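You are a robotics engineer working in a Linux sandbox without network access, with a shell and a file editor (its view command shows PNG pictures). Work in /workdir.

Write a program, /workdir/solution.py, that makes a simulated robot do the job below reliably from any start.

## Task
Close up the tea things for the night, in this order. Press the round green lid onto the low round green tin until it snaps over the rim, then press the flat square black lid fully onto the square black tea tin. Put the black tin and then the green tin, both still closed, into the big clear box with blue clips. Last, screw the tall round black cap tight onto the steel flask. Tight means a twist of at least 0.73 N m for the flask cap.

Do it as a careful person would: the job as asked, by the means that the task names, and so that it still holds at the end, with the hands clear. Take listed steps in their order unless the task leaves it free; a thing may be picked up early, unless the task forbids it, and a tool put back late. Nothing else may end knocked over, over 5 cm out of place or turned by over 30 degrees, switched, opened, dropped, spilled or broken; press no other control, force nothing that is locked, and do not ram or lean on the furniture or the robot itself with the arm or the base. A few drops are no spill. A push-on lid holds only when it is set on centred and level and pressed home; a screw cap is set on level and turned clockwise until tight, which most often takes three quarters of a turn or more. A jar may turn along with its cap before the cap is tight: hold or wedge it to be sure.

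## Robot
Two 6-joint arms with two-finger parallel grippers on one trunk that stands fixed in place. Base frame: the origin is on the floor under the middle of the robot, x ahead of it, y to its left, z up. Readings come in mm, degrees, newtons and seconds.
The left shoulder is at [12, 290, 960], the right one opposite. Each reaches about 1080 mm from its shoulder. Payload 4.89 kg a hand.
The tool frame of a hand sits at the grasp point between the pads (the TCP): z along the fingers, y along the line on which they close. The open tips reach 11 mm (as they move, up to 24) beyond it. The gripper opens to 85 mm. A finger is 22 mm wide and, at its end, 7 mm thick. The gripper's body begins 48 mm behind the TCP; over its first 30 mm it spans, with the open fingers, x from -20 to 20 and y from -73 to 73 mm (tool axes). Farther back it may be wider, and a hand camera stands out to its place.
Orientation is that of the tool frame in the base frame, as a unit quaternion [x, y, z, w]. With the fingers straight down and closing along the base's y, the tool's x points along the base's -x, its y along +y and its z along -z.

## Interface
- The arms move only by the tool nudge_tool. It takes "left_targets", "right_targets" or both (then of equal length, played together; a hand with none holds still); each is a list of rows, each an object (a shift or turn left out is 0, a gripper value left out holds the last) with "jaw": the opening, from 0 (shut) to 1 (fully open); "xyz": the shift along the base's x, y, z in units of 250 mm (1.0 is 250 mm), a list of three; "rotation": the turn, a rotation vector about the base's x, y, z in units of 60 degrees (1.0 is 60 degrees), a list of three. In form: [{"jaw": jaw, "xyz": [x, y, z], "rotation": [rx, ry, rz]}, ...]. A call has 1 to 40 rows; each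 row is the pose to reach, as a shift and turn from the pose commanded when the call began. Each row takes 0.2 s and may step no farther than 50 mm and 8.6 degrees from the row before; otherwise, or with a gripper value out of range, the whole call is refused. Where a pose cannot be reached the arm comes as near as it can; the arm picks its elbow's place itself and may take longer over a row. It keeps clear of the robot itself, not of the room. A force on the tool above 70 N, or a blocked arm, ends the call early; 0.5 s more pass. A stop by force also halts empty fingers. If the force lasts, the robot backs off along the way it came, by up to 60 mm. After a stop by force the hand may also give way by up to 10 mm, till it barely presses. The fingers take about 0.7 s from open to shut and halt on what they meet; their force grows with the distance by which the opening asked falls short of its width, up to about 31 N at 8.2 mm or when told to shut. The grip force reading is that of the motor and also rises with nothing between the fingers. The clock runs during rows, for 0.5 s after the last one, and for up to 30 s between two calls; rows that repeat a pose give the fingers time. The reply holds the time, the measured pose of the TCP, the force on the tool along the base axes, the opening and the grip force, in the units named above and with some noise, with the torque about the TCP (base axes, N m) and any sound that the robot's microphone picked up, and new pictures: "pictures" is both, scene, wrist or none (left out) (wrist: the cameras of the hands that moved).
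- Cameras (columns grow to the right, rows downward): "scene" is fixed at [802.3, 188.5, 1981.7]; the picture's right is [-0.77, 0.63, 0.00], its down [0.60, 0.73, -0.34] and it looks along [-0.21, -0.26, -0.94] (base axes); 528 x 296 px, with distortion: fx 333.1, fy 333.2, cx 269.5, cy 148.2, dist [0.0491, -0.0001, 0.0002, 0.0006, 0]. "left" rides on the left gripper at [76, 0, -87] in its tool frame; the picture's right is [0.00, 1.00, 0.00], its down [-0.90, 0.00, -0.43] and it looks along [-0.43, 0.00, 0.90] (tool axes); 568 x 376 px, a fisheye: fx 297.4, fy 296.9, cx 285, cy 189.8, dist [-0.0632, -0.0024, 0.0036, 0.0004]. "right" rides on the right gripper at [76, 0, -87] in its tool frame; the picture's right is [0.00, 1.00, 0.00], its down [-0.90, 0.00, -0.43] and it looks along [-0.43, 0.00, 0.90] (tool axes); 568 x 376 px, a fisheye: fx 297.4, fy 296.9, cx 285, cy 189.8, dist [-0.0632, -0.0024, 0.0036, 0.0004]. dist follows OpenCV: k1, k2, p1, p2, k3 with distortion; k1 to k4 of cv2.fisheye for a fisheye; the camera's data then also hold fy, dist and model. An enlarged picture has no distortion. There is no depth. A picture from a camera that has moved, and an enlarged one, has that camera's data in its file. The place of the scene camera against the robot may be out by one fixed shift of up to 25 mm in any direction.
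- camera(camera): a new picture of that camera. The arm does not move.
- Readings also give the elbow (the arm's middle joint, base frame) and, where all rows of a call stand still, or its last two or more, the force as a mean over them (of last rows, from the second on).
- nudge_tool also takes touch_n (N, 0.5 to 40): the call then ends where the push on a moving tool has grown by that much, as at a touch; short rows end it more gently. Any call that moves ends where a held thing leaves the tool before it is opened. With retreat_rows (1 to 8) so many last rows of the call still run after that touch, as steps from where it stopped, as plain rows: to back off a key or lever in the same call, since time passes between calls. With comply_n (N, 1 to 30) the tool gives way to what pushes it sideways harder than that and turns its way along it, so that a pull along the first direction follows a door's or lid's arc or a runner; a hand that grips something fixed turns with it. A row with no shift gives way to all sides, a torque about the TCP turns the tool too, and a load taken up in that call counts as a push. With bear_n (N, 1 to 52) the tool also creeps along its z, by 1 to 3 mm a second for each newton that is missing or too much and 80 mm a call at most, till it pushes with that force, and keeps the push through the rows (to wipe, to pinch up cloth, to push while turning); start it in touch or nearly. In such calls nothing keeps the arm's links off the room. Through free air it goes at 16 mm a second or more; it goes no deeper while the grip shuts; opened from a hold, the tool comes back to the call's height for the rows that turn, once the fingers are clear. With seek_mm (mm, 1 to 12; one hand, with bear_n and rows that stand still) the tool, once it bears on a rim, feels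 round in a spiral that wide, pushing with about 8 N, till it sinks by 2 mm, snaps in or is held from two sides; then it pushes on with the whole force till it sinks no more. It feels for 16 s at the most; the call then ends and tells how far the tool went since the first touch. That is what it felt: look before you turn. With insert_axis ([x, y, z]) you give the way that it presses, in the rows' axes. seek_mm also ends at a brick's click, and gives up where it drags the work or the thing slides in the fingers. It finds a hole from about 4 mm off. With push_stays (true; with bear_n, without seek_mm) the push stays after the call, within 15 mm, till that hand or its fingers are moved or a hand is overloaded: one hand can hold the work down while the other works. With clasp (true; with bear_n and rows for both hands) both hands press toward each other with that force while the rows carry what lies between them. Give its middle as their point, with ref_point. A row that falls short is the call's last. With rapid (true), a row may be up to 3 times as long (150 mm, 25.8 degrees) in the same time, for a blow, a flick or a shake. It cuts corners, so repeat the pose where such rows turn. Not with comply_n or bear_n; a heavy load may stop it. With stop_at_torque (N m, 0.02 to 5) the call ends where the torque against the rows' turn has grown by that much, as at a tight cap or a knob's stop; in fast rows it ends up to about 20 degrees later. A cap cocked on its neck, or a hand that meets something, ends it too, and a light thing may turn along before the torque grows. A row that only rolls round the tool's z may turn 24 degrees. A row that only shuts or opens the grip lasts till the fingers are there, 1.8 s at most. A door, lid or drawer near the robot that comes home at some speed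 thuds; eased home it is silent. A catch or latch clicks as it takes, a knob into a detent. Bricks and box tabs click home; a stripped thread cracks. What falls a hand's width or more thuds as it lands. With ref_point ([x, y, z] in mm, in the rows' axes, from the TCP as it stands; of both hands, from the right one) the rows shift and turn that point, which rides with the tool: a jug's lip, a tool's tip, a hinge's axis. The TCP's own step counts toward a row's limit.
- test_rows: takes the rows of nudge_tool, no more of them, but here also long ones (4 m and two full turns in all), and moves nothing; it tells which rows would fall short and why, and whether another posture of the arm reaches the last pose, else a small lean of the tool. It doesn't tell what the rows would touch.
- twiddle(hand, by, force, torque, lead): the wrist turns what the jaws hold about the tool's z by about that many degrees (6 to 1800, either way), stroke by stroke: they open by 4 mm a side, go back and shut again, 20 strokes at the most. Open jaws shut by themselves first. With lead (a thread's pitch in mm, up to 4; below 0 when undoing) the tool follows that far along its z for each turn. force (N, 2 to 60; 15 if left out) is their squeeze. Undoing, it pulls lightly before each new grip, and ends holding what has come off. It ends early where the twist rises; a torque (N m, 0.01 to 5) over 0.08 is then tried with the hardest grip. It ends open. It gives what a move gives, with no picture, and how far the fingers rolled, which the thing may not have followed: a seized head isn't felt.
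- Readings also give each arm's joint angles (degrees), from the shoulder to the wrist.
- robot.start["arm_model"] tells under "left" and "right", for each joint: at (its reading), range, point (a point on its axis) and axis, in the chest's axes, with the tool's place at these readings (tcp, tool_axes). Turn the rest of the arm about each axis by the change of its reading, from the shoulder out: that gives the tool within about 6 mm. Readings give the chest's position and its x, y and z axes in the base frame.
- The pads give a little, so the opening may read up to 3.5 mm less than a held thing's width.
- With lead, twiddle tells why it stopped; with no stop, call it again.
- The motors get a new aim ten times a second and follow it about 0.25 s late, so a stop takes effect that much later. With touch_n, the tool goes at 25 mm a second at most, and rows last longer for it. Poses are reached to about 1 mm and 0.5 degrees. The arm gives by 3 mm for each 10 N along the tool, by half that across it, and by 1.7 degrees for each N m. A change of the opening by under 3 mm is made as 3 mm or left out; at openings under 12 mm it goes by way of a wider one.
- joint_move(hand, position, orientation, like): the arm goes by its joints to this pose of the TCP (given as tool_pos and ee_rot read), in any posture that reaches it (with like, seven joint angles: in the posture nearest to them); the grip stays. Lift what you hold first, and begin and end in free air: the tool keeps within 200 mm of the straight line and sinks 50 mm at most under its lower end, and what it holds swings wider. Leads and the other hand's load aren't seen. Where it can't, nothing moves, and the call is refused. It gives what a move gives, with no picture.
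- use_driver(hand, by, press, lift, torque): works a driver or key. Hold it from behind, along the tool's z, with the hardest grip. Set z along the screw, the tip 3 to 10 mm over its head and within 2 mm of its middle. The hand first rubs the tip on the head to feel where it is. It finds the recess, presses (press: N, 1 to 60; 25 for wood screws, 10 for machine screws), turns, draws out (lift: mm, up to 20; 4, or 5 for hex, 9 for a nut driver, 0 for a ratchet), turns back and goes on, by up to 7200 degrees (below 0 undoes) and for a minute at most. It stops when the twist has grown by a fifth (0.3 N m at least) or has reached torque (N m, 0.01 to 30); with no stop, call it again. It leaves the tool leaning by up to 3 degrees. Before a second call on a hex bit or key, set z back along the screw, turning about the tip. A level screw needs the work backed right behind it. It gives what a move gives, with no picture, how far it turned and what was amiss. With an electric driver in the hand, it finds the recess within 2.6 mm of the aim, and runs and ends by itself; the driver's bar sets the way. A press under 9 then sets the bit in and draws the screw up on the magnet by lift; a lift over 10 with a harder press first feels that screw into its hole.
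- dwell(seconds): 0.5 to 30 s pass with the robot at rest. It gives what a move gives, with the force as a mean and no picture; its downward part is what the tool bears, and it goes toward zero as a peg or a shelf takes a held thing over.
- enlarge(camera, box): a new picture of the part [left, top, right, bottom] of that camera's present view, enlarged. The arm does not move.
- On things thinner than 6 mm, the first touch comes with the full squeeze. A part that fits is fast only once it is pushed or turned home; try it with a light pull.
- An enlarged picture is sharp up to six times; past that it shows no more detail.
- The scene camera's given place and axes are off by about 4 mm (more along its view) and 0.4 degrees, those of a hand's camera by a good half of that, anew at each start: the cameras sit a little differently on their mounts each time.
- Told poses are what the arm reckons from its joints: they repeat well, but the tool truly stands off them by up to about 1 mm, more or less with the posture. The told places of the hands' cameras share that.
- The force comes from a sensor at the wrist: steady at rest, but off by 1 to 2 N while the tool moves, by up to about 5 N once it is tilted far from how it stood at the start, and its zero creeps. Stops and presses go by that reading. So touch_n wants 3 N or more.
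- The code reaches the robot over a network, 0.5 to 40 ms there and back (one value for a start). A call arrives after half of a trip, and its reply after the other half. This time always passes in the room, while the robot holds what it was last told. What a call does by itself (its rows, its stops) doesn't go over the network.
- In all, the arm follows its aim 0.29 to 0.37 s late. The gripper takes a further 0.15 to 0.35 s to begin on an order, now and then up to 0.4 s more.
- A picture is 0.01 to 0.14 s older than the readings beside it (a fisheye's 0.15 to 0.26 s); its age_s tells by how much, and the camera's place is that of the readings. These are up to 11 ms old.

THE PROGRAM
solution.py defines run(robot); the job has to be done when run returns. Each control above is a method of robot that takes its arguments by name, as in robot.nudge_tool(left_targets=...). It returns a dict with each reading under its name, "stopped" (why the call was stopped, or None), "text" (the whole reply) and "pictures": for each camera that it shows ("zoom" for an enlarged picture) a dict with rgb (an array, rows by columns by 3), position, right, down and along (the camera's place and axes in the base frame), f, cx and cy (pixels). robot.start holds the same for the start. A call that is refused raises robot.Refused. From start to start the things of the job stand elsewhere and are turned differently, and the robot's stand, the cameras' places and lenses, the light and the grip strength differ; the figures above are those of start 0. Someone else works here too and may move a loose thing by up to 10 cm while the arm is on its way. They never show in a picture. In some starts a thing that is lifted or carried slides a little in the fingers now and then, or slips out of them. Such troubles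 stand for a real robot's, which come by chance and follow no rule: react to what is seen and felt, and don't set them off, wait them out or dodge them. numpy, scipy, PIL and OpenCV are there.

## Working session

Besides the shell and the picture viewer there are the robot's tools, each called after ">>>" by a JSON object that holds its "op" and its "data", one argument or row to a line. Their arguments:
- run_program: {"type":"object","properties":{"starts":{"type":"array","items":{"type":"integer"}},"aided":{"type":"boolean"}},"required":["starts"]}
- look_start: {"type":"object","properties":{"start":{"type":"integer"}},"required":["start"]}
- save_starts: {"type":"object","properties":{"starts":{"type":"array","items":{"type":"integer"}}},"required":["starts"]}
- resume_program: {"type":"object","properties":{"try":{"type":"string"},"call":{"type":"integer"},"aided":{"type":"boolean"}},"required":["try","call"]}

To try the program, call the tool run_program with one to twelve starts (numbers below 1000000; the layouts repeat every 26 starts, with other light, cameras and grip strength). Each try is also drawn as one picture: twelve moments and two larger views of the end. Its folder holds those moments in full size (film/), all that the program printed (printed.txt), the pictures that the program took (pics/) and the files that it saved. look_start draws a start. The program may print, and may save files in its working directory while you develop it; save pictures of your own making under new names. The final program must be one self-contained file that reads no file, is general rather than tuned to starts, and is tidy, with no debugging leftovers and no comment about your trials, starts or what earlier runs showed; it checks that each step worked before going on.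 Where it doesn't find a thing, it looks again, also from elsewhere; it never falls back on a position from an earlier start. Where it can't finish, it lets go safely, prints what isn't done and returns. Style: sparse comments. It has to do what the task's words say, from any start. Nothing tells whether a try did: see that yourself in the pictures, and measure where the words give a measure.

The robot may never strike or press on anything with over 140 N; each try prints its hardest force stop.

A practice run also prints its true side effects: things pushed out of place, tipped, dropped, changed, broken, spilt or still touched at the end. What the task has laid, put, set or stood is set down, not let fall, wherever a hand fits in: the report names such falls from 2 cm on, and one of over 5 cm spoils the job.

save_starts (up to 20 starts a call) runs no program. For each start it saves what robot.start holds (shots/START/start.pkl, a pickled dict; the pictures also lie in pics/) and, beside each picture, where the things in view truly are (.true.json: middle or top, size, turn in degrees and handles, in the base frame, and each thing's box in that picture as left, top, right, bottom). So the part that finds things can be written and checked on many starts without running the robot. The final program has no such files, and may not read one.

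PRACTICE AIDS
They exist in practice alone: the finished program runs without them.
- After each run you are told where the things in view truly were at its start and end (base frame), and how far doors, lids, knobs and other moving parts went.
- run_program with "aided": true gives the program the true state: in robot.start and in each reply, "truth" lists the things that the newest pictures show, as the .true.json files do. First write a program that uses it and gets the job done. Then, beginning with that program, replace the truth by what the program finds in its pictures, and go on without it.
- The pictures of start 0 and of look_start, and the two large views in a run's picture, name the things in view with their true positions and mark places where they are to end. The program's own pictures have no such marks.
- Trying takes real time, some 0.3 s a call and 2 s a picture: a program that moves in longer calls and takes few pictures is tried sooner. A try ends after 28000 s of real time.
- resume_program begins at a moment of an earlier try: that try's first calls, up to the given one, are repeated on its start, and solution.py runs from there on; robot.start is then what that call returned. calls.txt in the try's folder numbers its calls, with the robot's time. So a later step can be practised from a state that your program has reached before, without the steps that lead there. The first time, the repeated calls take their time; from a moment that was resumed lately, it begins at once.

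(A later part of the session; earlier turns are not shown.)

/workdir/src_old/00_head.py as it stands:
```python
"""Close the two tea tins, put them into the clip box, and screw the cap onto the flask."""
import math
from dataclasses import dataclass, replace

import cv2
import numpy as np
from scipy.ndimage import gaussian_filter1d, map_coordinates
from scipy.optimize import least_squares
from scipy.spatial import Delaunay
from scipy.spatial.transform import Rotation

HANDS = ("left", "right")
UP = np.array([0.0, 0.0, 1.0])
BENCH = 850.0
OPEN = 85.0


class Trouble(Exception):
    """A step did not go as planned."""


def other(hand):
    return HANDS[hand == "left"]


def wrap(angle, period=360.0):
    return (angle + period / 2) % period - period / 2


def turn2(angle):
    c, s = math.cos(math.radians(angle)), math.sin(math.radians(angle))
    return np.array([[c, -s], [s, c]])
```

```bash
cd /workdir && ls && wc -l src/* && cat devbuild.sh && cat dev/trace.py
```

```text
__pycache__
build.sh
dev
devbuild.sh
pics
runs
shots
solution.py
src
src_old
start0
tb.py
   34 src/00_head.py
  123 src/10_things.py
  217 src/20_arm.py
   88 src/30_robot.py
  242 src/40_vision.py
  206 src/50_plans.py
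  179 src/60_sight.py
  336 src/70_job.py
 1425 total
#!/bin/bash
cd /workdir; cat src/[0-9]*.py dev/trace.py > solution.py; python -m py_compile solution.py


# ---- development trace (not part of the final program)
import pickle as _pickle, time as _time
_LOG, _DEPTH = [], [0]
_NAMES = {'green tin': 'matcha tin', 'black tin': 'tea tin', 'flask': 'steel flask', 'green lid': 'matcha tin lid', 'black lid': 'lid', 'cap': 'flask cap', 'box': 'clip box'}
def _fmt(a):
    if isinstance(a, Thing): return f'{a.kind}({a.x:.1f},{a.y:.1f},y{a.yaw:.1f},f{a.foot:.1f})'
    if isinstance(a, np.ndarray): return str(np.round(a, 1).tolist()) if a.size < 10 else '[..]'
    if isinstance(a, (float, np.floating)): return f'{a:.2f}'
    if isinstance(a, (tuple, list)): return '(' + ','.join(_fmt(x) for x in a) + ')' if len(a) < 9 else '[..]'
    if isinstance(a, dict): return '{' + ', '.join(_fmt(v) for v in a.values()) + '}'
    if isinstance(a, (View, Hold, Floor)): return type(a).__name__
    return str(a)
_STATE = {'t': 0.0, 'n': 0}
def _say(text): print(f"{_STATE['t']:6.1f} #{_STATE['n']:<4d}" + '  ' * _DEPTH[0] + text)
def _trace(cls, name, enter=True, result=True):
    raw = cls.__dict__[name]; f = raw.__func__ if isinstance(raw, staticmethod) else raw
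    def g(*a, **k):
        args = ' '.join(_fmt(x) for x in a[0 if isinstance(raw, staticmethod) else 1:])
        if enter: _say(f'{name} {args}')
        _DEPTH[0] += enter
        try: r = f(*a, **k)
        finally: _DEPTH[0] -= enter
        if result and (r is not None or not enter): _say(f'{name} {"" if enter else args} -> {_fmt(r)}')
        return r
    setattr(cls, name, staticmethod(g) if isinstance(raw, staticmethod) else g)
for _n in list(Job.__dict__):
    if not _n.startswith('_') and _n not in ('perform', 'back_off', 'let_go'): _trace(Job, _n)
for _n in ('survey', 'calibrate', 'study_box'): _trace(Rig, _n)
for _n in ('identify', 'recognise'): _trace(Rig, _n, enter=False)
for _n in ('box_spot', 'flask_station', 'relay'): _trace(World, _n, enter=False)
_fit = fit_outline
def fit_outline(views, kind, place, start, *a, **k):
    p, q = _fit(views, kind, place, start, *a, **k)
    _say(f'. fit {kind} {np.round(p, 2).tolist()} q{q:.2f}')
    return p, q
_call = Body.call
def _traced_call(self, name, **args):
    r = _call(self, name, **args)
    _STATE['n'] += 1; _STATE['t'] = r.get('t', _STATE['t'])
    hand = 'left' if 'left_targets' in args else 'right'
    if name == 'camera':
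        h = args['camera']; p = r['pictures'][h]
        job = _STATE['job']
        _LOG.append(dict(n=_STATE['n'], hand=h, pic={**p, 'rgb': None}, png=cv2.imencode('.png', p['rgb'])[1], pose=self.pose(h), width=self.width(h), mount=job.mounts.get(h),
                         things={k: vars(v) for k, v in job.things.items()}, truth=r.get('truth'),
                         hold=None if h not in job.holds else dict(name=job.holds[h].name, origin=vars(job.holds[h].origin), turn=job.holds[h].turn, middle=job.holds[h].middle)))
        tr = [f"{k}{t['centre']}y{t['yaw']}t{t['tilt']}" for k, v in _NAMES.items() for t in r.get('truth') or [] if t['name'] == v and np.hypot(*(np.array(t['centre'][:2]) - self.pose(h)[:2])) < 130]
        _say(f'. pic{len(_LOG) - 1} {h} at {_fmt(self.pose(h))} ' + ' '.join(tr))
    elif name == 'nudge_tool' and (r['stopped'] or r.get('heard') or any(k in args for k in ('touch_n', 'bear_n')) or 'jaw' in args[hand + '_targets'][0] or _STATE.get('all')):
        _say(f". {hand} {_fmt(self.pose(hand))} w{r[hand + '_grip_width']} g{r[hand + '_finger_force']} F{r[hand + '_ft_force']} Mz{r[hand + '_moment'][2]} {r.get('heard') or ''} {(r['stopped'] or '').split(';')[0][10:]}")
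    return r
Body.call = _traced_call
_init = Job.__init__
def _traced_init(self, robot):
    _init(self, robot); _STATE['job'] = self
Job.__init__ = _traced_init
_tighten = Job.tighten
def _traced_tighten(self, *a):
    _STATE['all'] = True
    try: return _tighten(self, *a)
    finally: _STATE['all'] = False
Job.tighten = _traced_tighten
_run = run
def run(robot):
    import sys
    out = sys.stdout
    class Tee:
        def __init__(s): s.f = open('trace.txt', 'w'); s.line = ''
        def write(s, t):
            s.f.write(t); s.line += t
            if s.line.endswith('\n'):
                if ' #' not in s.line[:9]: out.write(f"[{_STATE['t']:.0f}s #{_STATE['n']}] " + s.line)
                s.line = ''
        def flush(s): s.f.flush(); out.flush()
    sys.stdout = Tee()
    try: _run(robot)
    finally:
        print(f'cpu {_time.process_time():.0f}s pictures {len(_LOG)}')
        sys.stdout.flush(); sys.stdout = out
        _pickle.dump(_LOG, open('log.pkl', 'wb'))
```

```bash
cd /workdir && cat src/00_head.py src/10_things.py src/20_arm.py src/30_robot.py
```

```text
"""Close the two tea tins, put them into the clip box, and screw the cap onto the flask."""
import copy
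import math
from dataclasses import dataclass, replace

import cv2
import numpy as np
from scipy.ndimage import gaussian_filter1d, map_coordinates
from scipy.optimize import least_squares
from scipy.spatial import ConvexHull
from scipy.spatial.transform import Rotation

HANDS = ("left", "right")
UP = np.array([0.0, 0.0, 1.0])
BENCH = 850.0
BOX_FLOOR = BENCH + 3.7
OPEN = 85.0


class Trouble(Exception):
    """A step did not go as planned."""


def other(hand):
    return HANDS[hand == "left"]


def wrap(angle, period=360.0):
    return (angle + period / 2) % period - period / 2


def turn2(angle):
    c, s = math.cos(math.radians(angle)), math.sin(math.radians(angle))
    return np.array([[c, -s], [s, c]])


# ---------------------------------------------------------------- things

@dataclass(frozen=True)
class Shape:
    """An upright prism with a rounded rectangle for its outline (mm)."""
    half_x: float
    half_y: float
    corner: float
    height: float

    @property
    def round(self):
        return self.corner >= self.half_x

    def outline(self, count):
        """Evenly spaced points of the outline, and their outward normals."""
        a, b, c = self.half_x - self.corner, self.half_y - self.corner, self.corner
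        angle = np.radians(np.concatenate([np.linspace(q, q + 90, 31) for q in (0, 90, 180, 270)] + [[360]]))
        centre = np.repeat([[a, b], [-a, b], [-a, -b], [a, -b], [a, b]], [31, 31, 31, 31, 1], axis=0)
        points = centre + c * np.c_[np.cos(angle), np.sin(angle)]
        run = np.r_[0, np.cumsum(np.linalg.norm(np.diff(points, axis=0), axis=1) + 1e-9)]
        at = (np.arange(count) + 0.5) / count * run[-1]
        angle = np.interp(at, run, angle)
        points = np.c_[np.interp(at, run, points[:, 0]), np.interp(at, run, points[:, 1])]
        return points, np.c_[np.cos(angle), np.sin(angle)]

    def distance(self, x, y):
        x, y = np.abs(x) - self.half_x + self.corner, np.abs(y) - self.half_y + self.corner
        return np.hypot(np.maximum(x, 0), np.maximum(y, 0)) + np.minimum(np.maximum(x, y), 0) - self.corner


def disc(diameter, height):
    return Shape(diameter / 2, diameter / 2, diameter / 2, height)


def square(side, corner, height):
    return Shape(side / 2, side / 2, corner, height)


@dataclass(frozen=True)
class Kind:
    body: Shape         # what a finger meets
    rim: Shape          # the top edge that a camera sees, at its height
    colour: str
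    depth: float = 0.0  # how far below the top the fingertips grip
    skirt: float = 0.0  # the height of a dark wall under the rim


KINDS = {
    "green lid": Kind(disc(79, 13), disc(78.2, 13), "green", 11),
    "green tin": Kind(disc(72, 44), disc(72, 44), "green"),
    "closed green tin": Kind(disc(79, 48), disc(78.2, 48), "green", 22),
    "black lid": Kind(square(82, 14, 18), square(76.7, 14.5, 17), "black", 16, 17),
    "black tin": Kind(square(74, 12, 113), square(71.8, 14.5, 113), "hollow"),
    "closed black tin": Kind(square(82, 14, 116), square(76.7, 14.5, 115), "black", 26, 17),
    "cap": Kind(disc(75, 46), disc(74.3, 46), "black", 27, 46),
    "flask": Kind(disc(78, 280), disc(48, 280), "black"),
    "closed flask": Kind(disc(78, 307), disc(74.3, 307), "black", 27, 46),
    "box": Kind(Shape(170, 118, 35, 100), Shape(157.5, 108, 42, 100), "clear"),
}
COVERS = {"green tin": "green lid", "black tin": "black lid", "flask": "cap"}
BOX_INSIDE = Shape(135, 85, 25, 0)
BOX_FLARE = 0.15


@dataclass(frozen=True)
class Thing:
    kind: str
    x: float
    y: float
    yaw: float = 0.0
    foot: float = BENCH

    @property
    def body(self):
        return KINDS[self.kind].body

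    @property
    def rim(self):
        return KINDS[self.kind].rim

    @property
    def xy(self):
        return np.array([self.x, self.y])

    @property
    def top(self):
        return self.foot + self.body.height

    @property
    def rim_middle(self):
        return np.array([self.x, self.y, self.foot + self.rim.height])

    def local(self, xy):
        return (xy - self.xy) @ turn2(self.yaw)

    def at(self, xy, **changes):
        return replace(self, x=float(xy[0]), y=float(xy[1]), **changes)

    def beside(self, points):
        """How far the points are from the thing's walls, sideways."""
        return self.body.distance(*np.moveaxis(self.local(points[..., :2]), -1, 0))

    def distance(self, points):
        side, above = self.beside(points), points[..., 2] - self.top
        return np.hypot(np.maximum(side, 0), np.maximum(above, 0)) + np.minimum(np.maximum(side, above), 0)

    def hull(self, above=-np.inf):
        """Points on the surface."""
        ring = self.body.outline(24)[0] @ turn2(self.yaw).T + self.xy
        levels = np.linspace(max(self.foot, above), self.top, 2 + int(self.body.height // 60))
        return np.concatenate([np.c_[ring, np.full(len(ring), z)] for z in levels])


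class OpenBox(Thing):
    """The box as a hand meets it from inside."""

    def beside(self, points):
        inside = BOX_INSIDE.distance(*np.moveaxis(self.local(points[..., :2]), -1, 0))
        rise = np.clip(points[..., 2], BOX_FLOOR, self.top) - BOX_FLOOR
        return np.maximum(super().beside(points), BOX_FLARE * rise - inside)


# ---------------------------------------------------------------- arm geometry
# A pose is (x, y, z, spin, pitch, lean): fingers down, leant about x, pitched about y, spun about z.

FINGERS_DOWN = Rotation.from_quat([0, 1, 0, 0])
SHOULDER = np.array([60.0, 420.0, 960.0])
UPPER_ARM, FOREARM, WRIST_SIDE, WRIST, TOOL = 425.0, 392.0, 134.0, 100.0, 242.0
JOINT_LOW = np.array([-100, -60, 14, -55, 25, -168])
JOINT_HIGH = np.array([100, 105, 150, 262, 155, 168])
LEAST_ROOM, AMPLE_ROOM = 4.0, 25.0


def mirror(hand):
    return np.array([1.0, 1.0 if hand == "left" else -1.0, 1.0])


def make_pose(xy, z, spin=0.0, pitch=0.0, lean=0.0):
    return np.array([xy[0], xy[1], z, spin, pitch, lean], float)


def raised(pose, dz):
    return pose + [0, 0, dz, 0, 0, 0]


def backed(poses, distance):
    """Drawn back from a grip: upward, or level where the hand grips from the side."""
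    spin, level = np.radians(poses[..., 3]), poses[..., 4] > 60
    shift = np.stack([-np.cos(spin) * level, -np.sin(spin) * level, ~level], -1)
    return poses + np.concatenate([distance * shift, 0 * shift], -1)


def rotation(pose):
    return Rotation.from_euler("ZYX", pose[..., 3:] * [1, -1, 1], degrees=True) * FINGERS_DOWN


def pose_of(position, rot):
    return np.r_[position, (rot * FINGERS_DOWN.inv()).as_euler("ZYX", degrees=True) * [1, -1, 1]]


def shoulder(hand):
    return (SHOULDER * mirror(hand))[:2]


def middle_spin(hand, xy):
    """The spin at which the last joint is in the middle of its range."""
    dx, dy = xy - shoulder(hand)
    sideways = math.asin(WRIST_SIDE / max(math.hypot(dx, dy), 2 * WRIST_SIDE))
    return math.degrees(math.atan2(dy, dx) + mirror(hand)[1] * sideways)


def unwound(hand, pose):
    """The same pose, its spin counted the way that the last joint has to turn to it."""
    middle = middle_spin(hand, pose[:2])
    return np.r_[pose[:3], middle + wrap(pose[3] - middle), pose[4:]]


def tip_reach(opening):
    return 11 + 13 * math.sqrt(max(0.0, 1 - (opening / OPEN) ** 2))


def hand_balls(opening):
    """Balls (x, y, z, radius) that cover the hand, in tool axes: those of the fingers, and the rest."""
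    h, tip = opening / 2, tip_reach(opening)
    fingers = [(x, s * (h + out), tip - back, r) for s in (-1, 1) for x in (-7, 7)
               for out, back, r in ((4, 4, 4.5), (4, 13, 5), (7, 24, 7), (9, 35, 9))]
    rest = [(x, s * y, z, 16) for s in (-1, 1) for x in (-7, 7)
            for y, z in ((h + 20, tip - 50), (h / 2 + 41, tip - 70), (58, -82))]
    rest += [(0, y, -68, 21) for y in (-22, 0, 22)]
    rest += [(0, 0, -125, 46), (0, 0, -160, 46), (-42, 0, -101, 30), (82, 0, -98, 27), (55, 0, -112, 20)]
    return np.array(fingers, float), np.array(rest, float)


def arm_links(hand, poses):
    """For each pose: whether the arm reaches it, the tool's axes, and balls that cover the arm."""
    m = mirror(hand)
    axes = rotation(poses).as_matrix()
    along, across = axes[:, :, 2] * m, axes[:, :, 0] * m
    wrist3 = poses[:, :3] * m - TOOL * along - SHOULDER
    span = np.hypot(wrist3[:, 0], wrist3[:, 1])
    azimuth = np.arctan2(wrist3[:, 1], wrist3[:, 0]) + np.arcsin(np.minimum(WRIST_SIDE / span, 1))
    out = np.c_[np.cos(azimuth), np.sin(azimuth), 0 * azimuth]
    side = np.c_[-out[:, 1], out[:, 0], out[:, 2]]
    link = np.cross(along, side)
    sine = np.linalg.norm(link, axis=1) + 1e-9
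    link /= sine[:, None]
    wrist2 = wrist3 - WRIST * link
    a, b = (wrist2 * out).sum(1), wrist2[:, 2]
    bend = np.arccos(np.clip((a * a + b * b - UPPER_ARM ** 2 - FOREARM ** 2) / (2 * UPPER_ARM * FOREARM), -1, 1))
    lift = np.arctan2(a, b) - np.arctan2(FOREARM * np.sin(bend), UPPER_ARM + FOREARM * np.cos(bend))
    nod = np.arctan2(link[:, 2], (link * out).sum(1)) + lift + bend
    roll = np.arctan2((np.cross(link, across) * along).sum(1), -(link * across).sum(1))
    joints = np.degrees(np.c_[-azimuth, lift, bend, nod, np.arctan2(sine, -(side * along).sum(1)), roll])
    reached = ((joints > JOINT_LOW) & (joints < JOINT_HIGH)).all(1) & (span > 260)
    elbow = UPPER_ARM * (np.sin(lift)[:, None] * out + np.cos(lift)[:, None] * UP)
    wrist1 = wrist2 + WRIST_SIDE * side
    limbs = [(-138 * side, elbow - 138 * side, 6, 70), (elbow - 150 * side, elbow + 10 * side, 3, 72),
             (elbow - 7 * side, wrist1 - 7 * side, 10, 54), (wrist1 + 22 * side, wrist2, 5, 54),
             (wrist2 - 25 * link, wrist3, 4, 54), (wrist3 - 35 * along, wrist3 + 50 * along, 3, 52)]
    centres = np.stack([p + (q - p) * t for p, q, count, _ in limbs for t in np.linspace(0, 1, count)], 1)
    radii = np.concatenate([np.full(count, float(r)) for _, _, count, r in limbs])
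    return reached, axes, (centres + SHOULDER) * m, radii


def robot_balls(hand, poses, balls):
    reached, axes, centres, radii = arm_links(hand, poses)
    tool = poses[:, None, :3] + balls[:, :3] @ axes.transpose(0, 2, 1)
    return reached, np.concatenate([tool, centres], 1), np.r_[balls[:, 3], radii]


def sampled(corners, step=20.0):
    """Poses along straight legs, about a step apart; a degree counts as 3 mm."""
    poses = [corners[0][None]]
    for a, b in zip(corners, corners[1:]):
        count = max(1, math.ceil(leg_length(a, b) / step))
        poses.append(a + (b - a) * np.arange(1, count + 1)[:, None] / count)
    return np.concatenate(poses)


def leg_length(a, b):
    d = b - a
    return math.hypot(math.hypot(*d[:3]), 3 * math.hypot(*d[3:]))


class Space:
    """The room as one arm meets it. Well beyond the `fence` the bench counts as full of tall things."""

    def __init__(self, hand, things, fence, other_pose, load=None, target=None):
        self.hand, self.things, self.fence, self.target = hand, list(things), fence, target
        fingers, rest = hand_balls(OPEN)
        carried = np.zeros((0, 4)) if load is None else np.c_[load, np.zeros(len(load))]
        self.balls = np.concatenate([fingers, carried, rest])
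        self.touching, self.in_hand = len(fingers) + len(carried), len(self.balls)
        _, centres, radii = robot_balls(other(hand), other_pose[None], rest)
        self.other = centres[0], radii

    def gaps(self, poses, bench=False):
        """The least gap at each pose (-inf out of reach). The fingers and their load may touch the
        target, and the bench too unless `bench` is set."""
        poses = np.atleast_2d(poses)
        reached, centres, radii = robot_balls(self.hand, poses, self.balls)
        gap = centres[..., 2] - BENCH
        if not bench:
            gap[:, :self.touching] = np.inf
        if self.fence is not None:
            beyond = (centres[..., :2] @ self.fence[:, :2].T + self.fence[:, 2]).max(2)
            gap = np.minimum(gap, np.maximum(200 - beyond, centres[..., 2] - BENCH - 320))
        for thing in self.things:
            gap = np.minimum(gap, thing.distance(centres))
        if self.target is not None:
            gap[:, self.in_hand - 5:] = np.minimum(gap, self.target.distance(centres))[:, self.in_hand - 5:]
        gap = (gap - radii).min(1)
        theirs, their_radii = self.other
        ours, our_radii = centres[:, radii > 8], radii[radii > 8]
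        apart = (ours ** 2).sum(2)[..., None] - 2 * ours @ theirs.T + (theirs ** 2).sum(1)
        gap = np.minimum(gap, (np.sqrt(np.abs(apart)) - their_radii - our_radii[:, None]).min((1, 2)) - 10)
        return np.where(reached, gap, -np.inf)

    def easiest(self, poses, run_up, near=None):
        """Of these poses, each entered straight from `run_up` away, the one with most room: (room, pose)."""
        poses = np.array([unwound(self.hand, pose) for pose in poses])
        room = np.min([self.gaps(backed(poses, share * run_up)) for share in (0, 0.5, 1)], 0)
        room = np.minimum(room, AMPLE_ROOM)
        spin = middle_spin(self.hand, poses[0, :2]) if near is None else near[3]
        best = np.argmax(room - 0.03 * np.abs(poses[:, 3] - spin))
        return room[best], poses[best]

    def route(self, start, goal, keep_low=False):
        """Corners of a short, clear way between two poses, or None."""
        start, goal = unwound(self.hand, start), unwound(self.hand, goal)
        ends = self.gaps(np.array([start, goal]), bench=True)
        if ends[1] == -np.inf:
            return None
        rng = np.random.default_rng(0)

        def via(pose, z, pull):
            inward = shoulder(self.hand) - pose[:2]
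            return np.r_[pose[:2] + pull * inward / np.linalg.norm(inward), max(z, pose[2]), pose[3:]]

        def length(way):
            climb = max(p[2] for p in way) - max(start[2], goal[2])
            return sum(leg_length(a, b) + 15 for a, b in zip(way, way[1:])) + (4 * climb if keep_low else 0)

        def penalty(way):
            poses = sampled(way)
            gaps = self.gaps(poses, bench=True)
            run = np.arange(len(poses)) * 20.0
            need = np.minimum(np.minimum(ends[0] - 1 + 0.06 * run, ends[1] - 1 + 0.06 * run[::-1]), 12)
            if (gaps[1:] < np.maximum(need[1:], -40)).any():
                return np.inf
            return 0.08 * (np.clip(28 - gaps[1:], 0, 40) ** 2).sum()

        low = min(start[2], goal[2])
        levels = low + np.array([0, 25, 50, 90, 140, 200, 270, 340])
        plain = [[start, goal]] + [[start, via(start, z, pull), via(goal, z, pull), goal]
                                   for z in levels for pull in (0, 120)]
        best, best_cost = None, np.inf
        for batch in range(8):
            ways = plain if batch == 0 else []
            for _ in range(0 if batch == 0 else 90):
                z = rng.choice(levels)
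                middle = start + (goal - start) * rng.uniform()
                middle[:3] = np.r_[middle[:2] + rng.normal(0, 70 + 20 * batch, 2), z]
                middle[3:] = start[3:] + (goal[3:] - start[3:]) * rng.choice([0, 0.5, 1])
                ends_up = [via(p, p[2] + (z - p[2]) * rng.choice([0, 0.5, 1]), rng.choice([0, 0, 60, 160]))
                           for p in (start, goal)]
                ways.append([start, ends_up[0], middle, ends_up[1], goal])
            for way in sorted(([w[0]] + [b for a, b in zip(w, w[1:]) if leg_length(a, b) > 0.01] for w in ways),
                              key=length):
                if length(way) >= best_cost:
                    break
                cost = length(way) + penalty(way)
                if cost < best_cost:
                    best, best_cost = way, cost
            if best is not None and (batch >= 2 or best_cost < length([start, goal]) + 250):
                break
        return best


# ---------------------------------------------------------------- the robot's calls

class Body:
    """Sends motions and keeps the newest readings."""

    def __init__(self, robot):
        self.robot = robot
        self.readings = dict(robot.start)
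        self.snaps = 0
        self.aim = {hand: self.pose(hand) for hand in HANDS}

    def call(self, name, **args):
        try:
            reply = getattr(self.robot, name)(**args)
        except self.robot.Refused as refusal:
            raise Trouble(f"{name} was refused: {refusal}") from refusal
        self.readings.update(reply)
        self.snaps += "heard: snap" in reply["text"]
        return reply

    def pose(self, hand):
        rot = Rotation.from_quat(self.readings[f"{hand}_ee_rot"])
        return unwound(hand, pose_of(self.readings[f"{hand}_tool_pos"], rot))

    def width(self, hand):
        return self.readings[f"{hand}_grip_width"]

    def play(self, hand, poses, jaw=None, **options):
        """One call through the poses."""
        origin, back = self.aim[hand][:3], rotation(self.aim[hand]).inv()
        rows = [{"xyz": ((pose[:3] - origin) / 250).tolist(),
                 "rotation": ((rotation(pose) * back).as_rotvec(degrees=True) / 60).tolist(),
                 **({} if jaw is None else {"jaw": jaw})} for pose in poses]
        reply = self.call("nudge_tool", **{f"{hand}_targets": rows}, **options)
        there = self.pose(hand)
        astray = np.linalg.norm(there[:3] - poses[-1][:3]) > 8
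        self.aim[hand] = there if reply["stopped"] or astray or "bear_n" in options else unwound(hand, poses[-1])
        return reply

    def follow(self, hand, corners, step=36.0, **options):
        """Go along straight legs, easing into and out of each."""
        poses, at = [], self.aim[hand]
        for corner in corners:
            corner = unwound(hand, corner)
            d = corner - at
            steps = max(np.linalg.norm(d[:3]) / step, np.abs(d[3:]).sum() / min(8.0, step / 4))
            speeds = np.r_[0.4, np.ones(max(0, math.ceil(steps - 0.8))), 0.4]
            poses += [at + d * t for t in np.cumsum(speeds) / speeds.sum()]
            at = corner
        poses += [at, at]
        while poses:
            count = min(len(poses), 40)
            swing = np.abs(np.array(poses[:count])[:, 3:] - self.aim[hand][3:]).sum(1)
            count = max(1, int((np.maximum.accumulate(swing) < 170).sum()))
            reply = self.play(hand, poses[:count], **options)
            if reply["stopped"]:
                raise Trouble(f"the {hand} arm was {reply['stopped']}")
            poses = poses[count:]
        if np.linalg.norm(self.pose(hand)[:3] - at[:3]) > 8:
            raise Trouble(f"the {hand} arm fell short")

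    def settle(self, hand, pose, within=0.35):
        """Trim the aim until the measured pose is the wanted one."""
        for _ in range(4):
            now = self.pose(hand)
            shift, turn = pose[:3] - now[:3], rotation(pose) * rotation(now).inv()
            if np.linalg.norm(shift[:2]) < within and math.degrees(turn.magnitude()) < 1.5 * within:
                break
            aim = self.aim[hand]
            self.play(hand, [pose_of(aim[:3] + 0.8 * shift, turn ** 0.8 * rotation(aim))] * 2)

    def feel(self, hand, shift, force, step=4.0):
        """Move straight until the push has grown by `force`; tells whether it did."""
        count = min(40, max(1, math.ceil(np.linalg.norm(shift) / step)))
        poses = [self.aim[hand] + np.r_[shift, 0, 0, 0] * (i + 1) / count for i in range(count)]
        stopped = self.play(hand, poses, touch_n=force)["stopped"]
        if stopped and "left the tool" in stopped:
            raise Trouble(f"the {hand} arm was {stopped}")
        return bool(stopped)

    def jaws(self, hand, opening):
        self.play(hand, [self.aim[hand]] * 3, jaw=opening / OPEN)
        return self.width(hand)

    def weight(self, hand):
        return -self.call("dwell", seconds=0.5)[f"{hand}_mean force"][2]
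```

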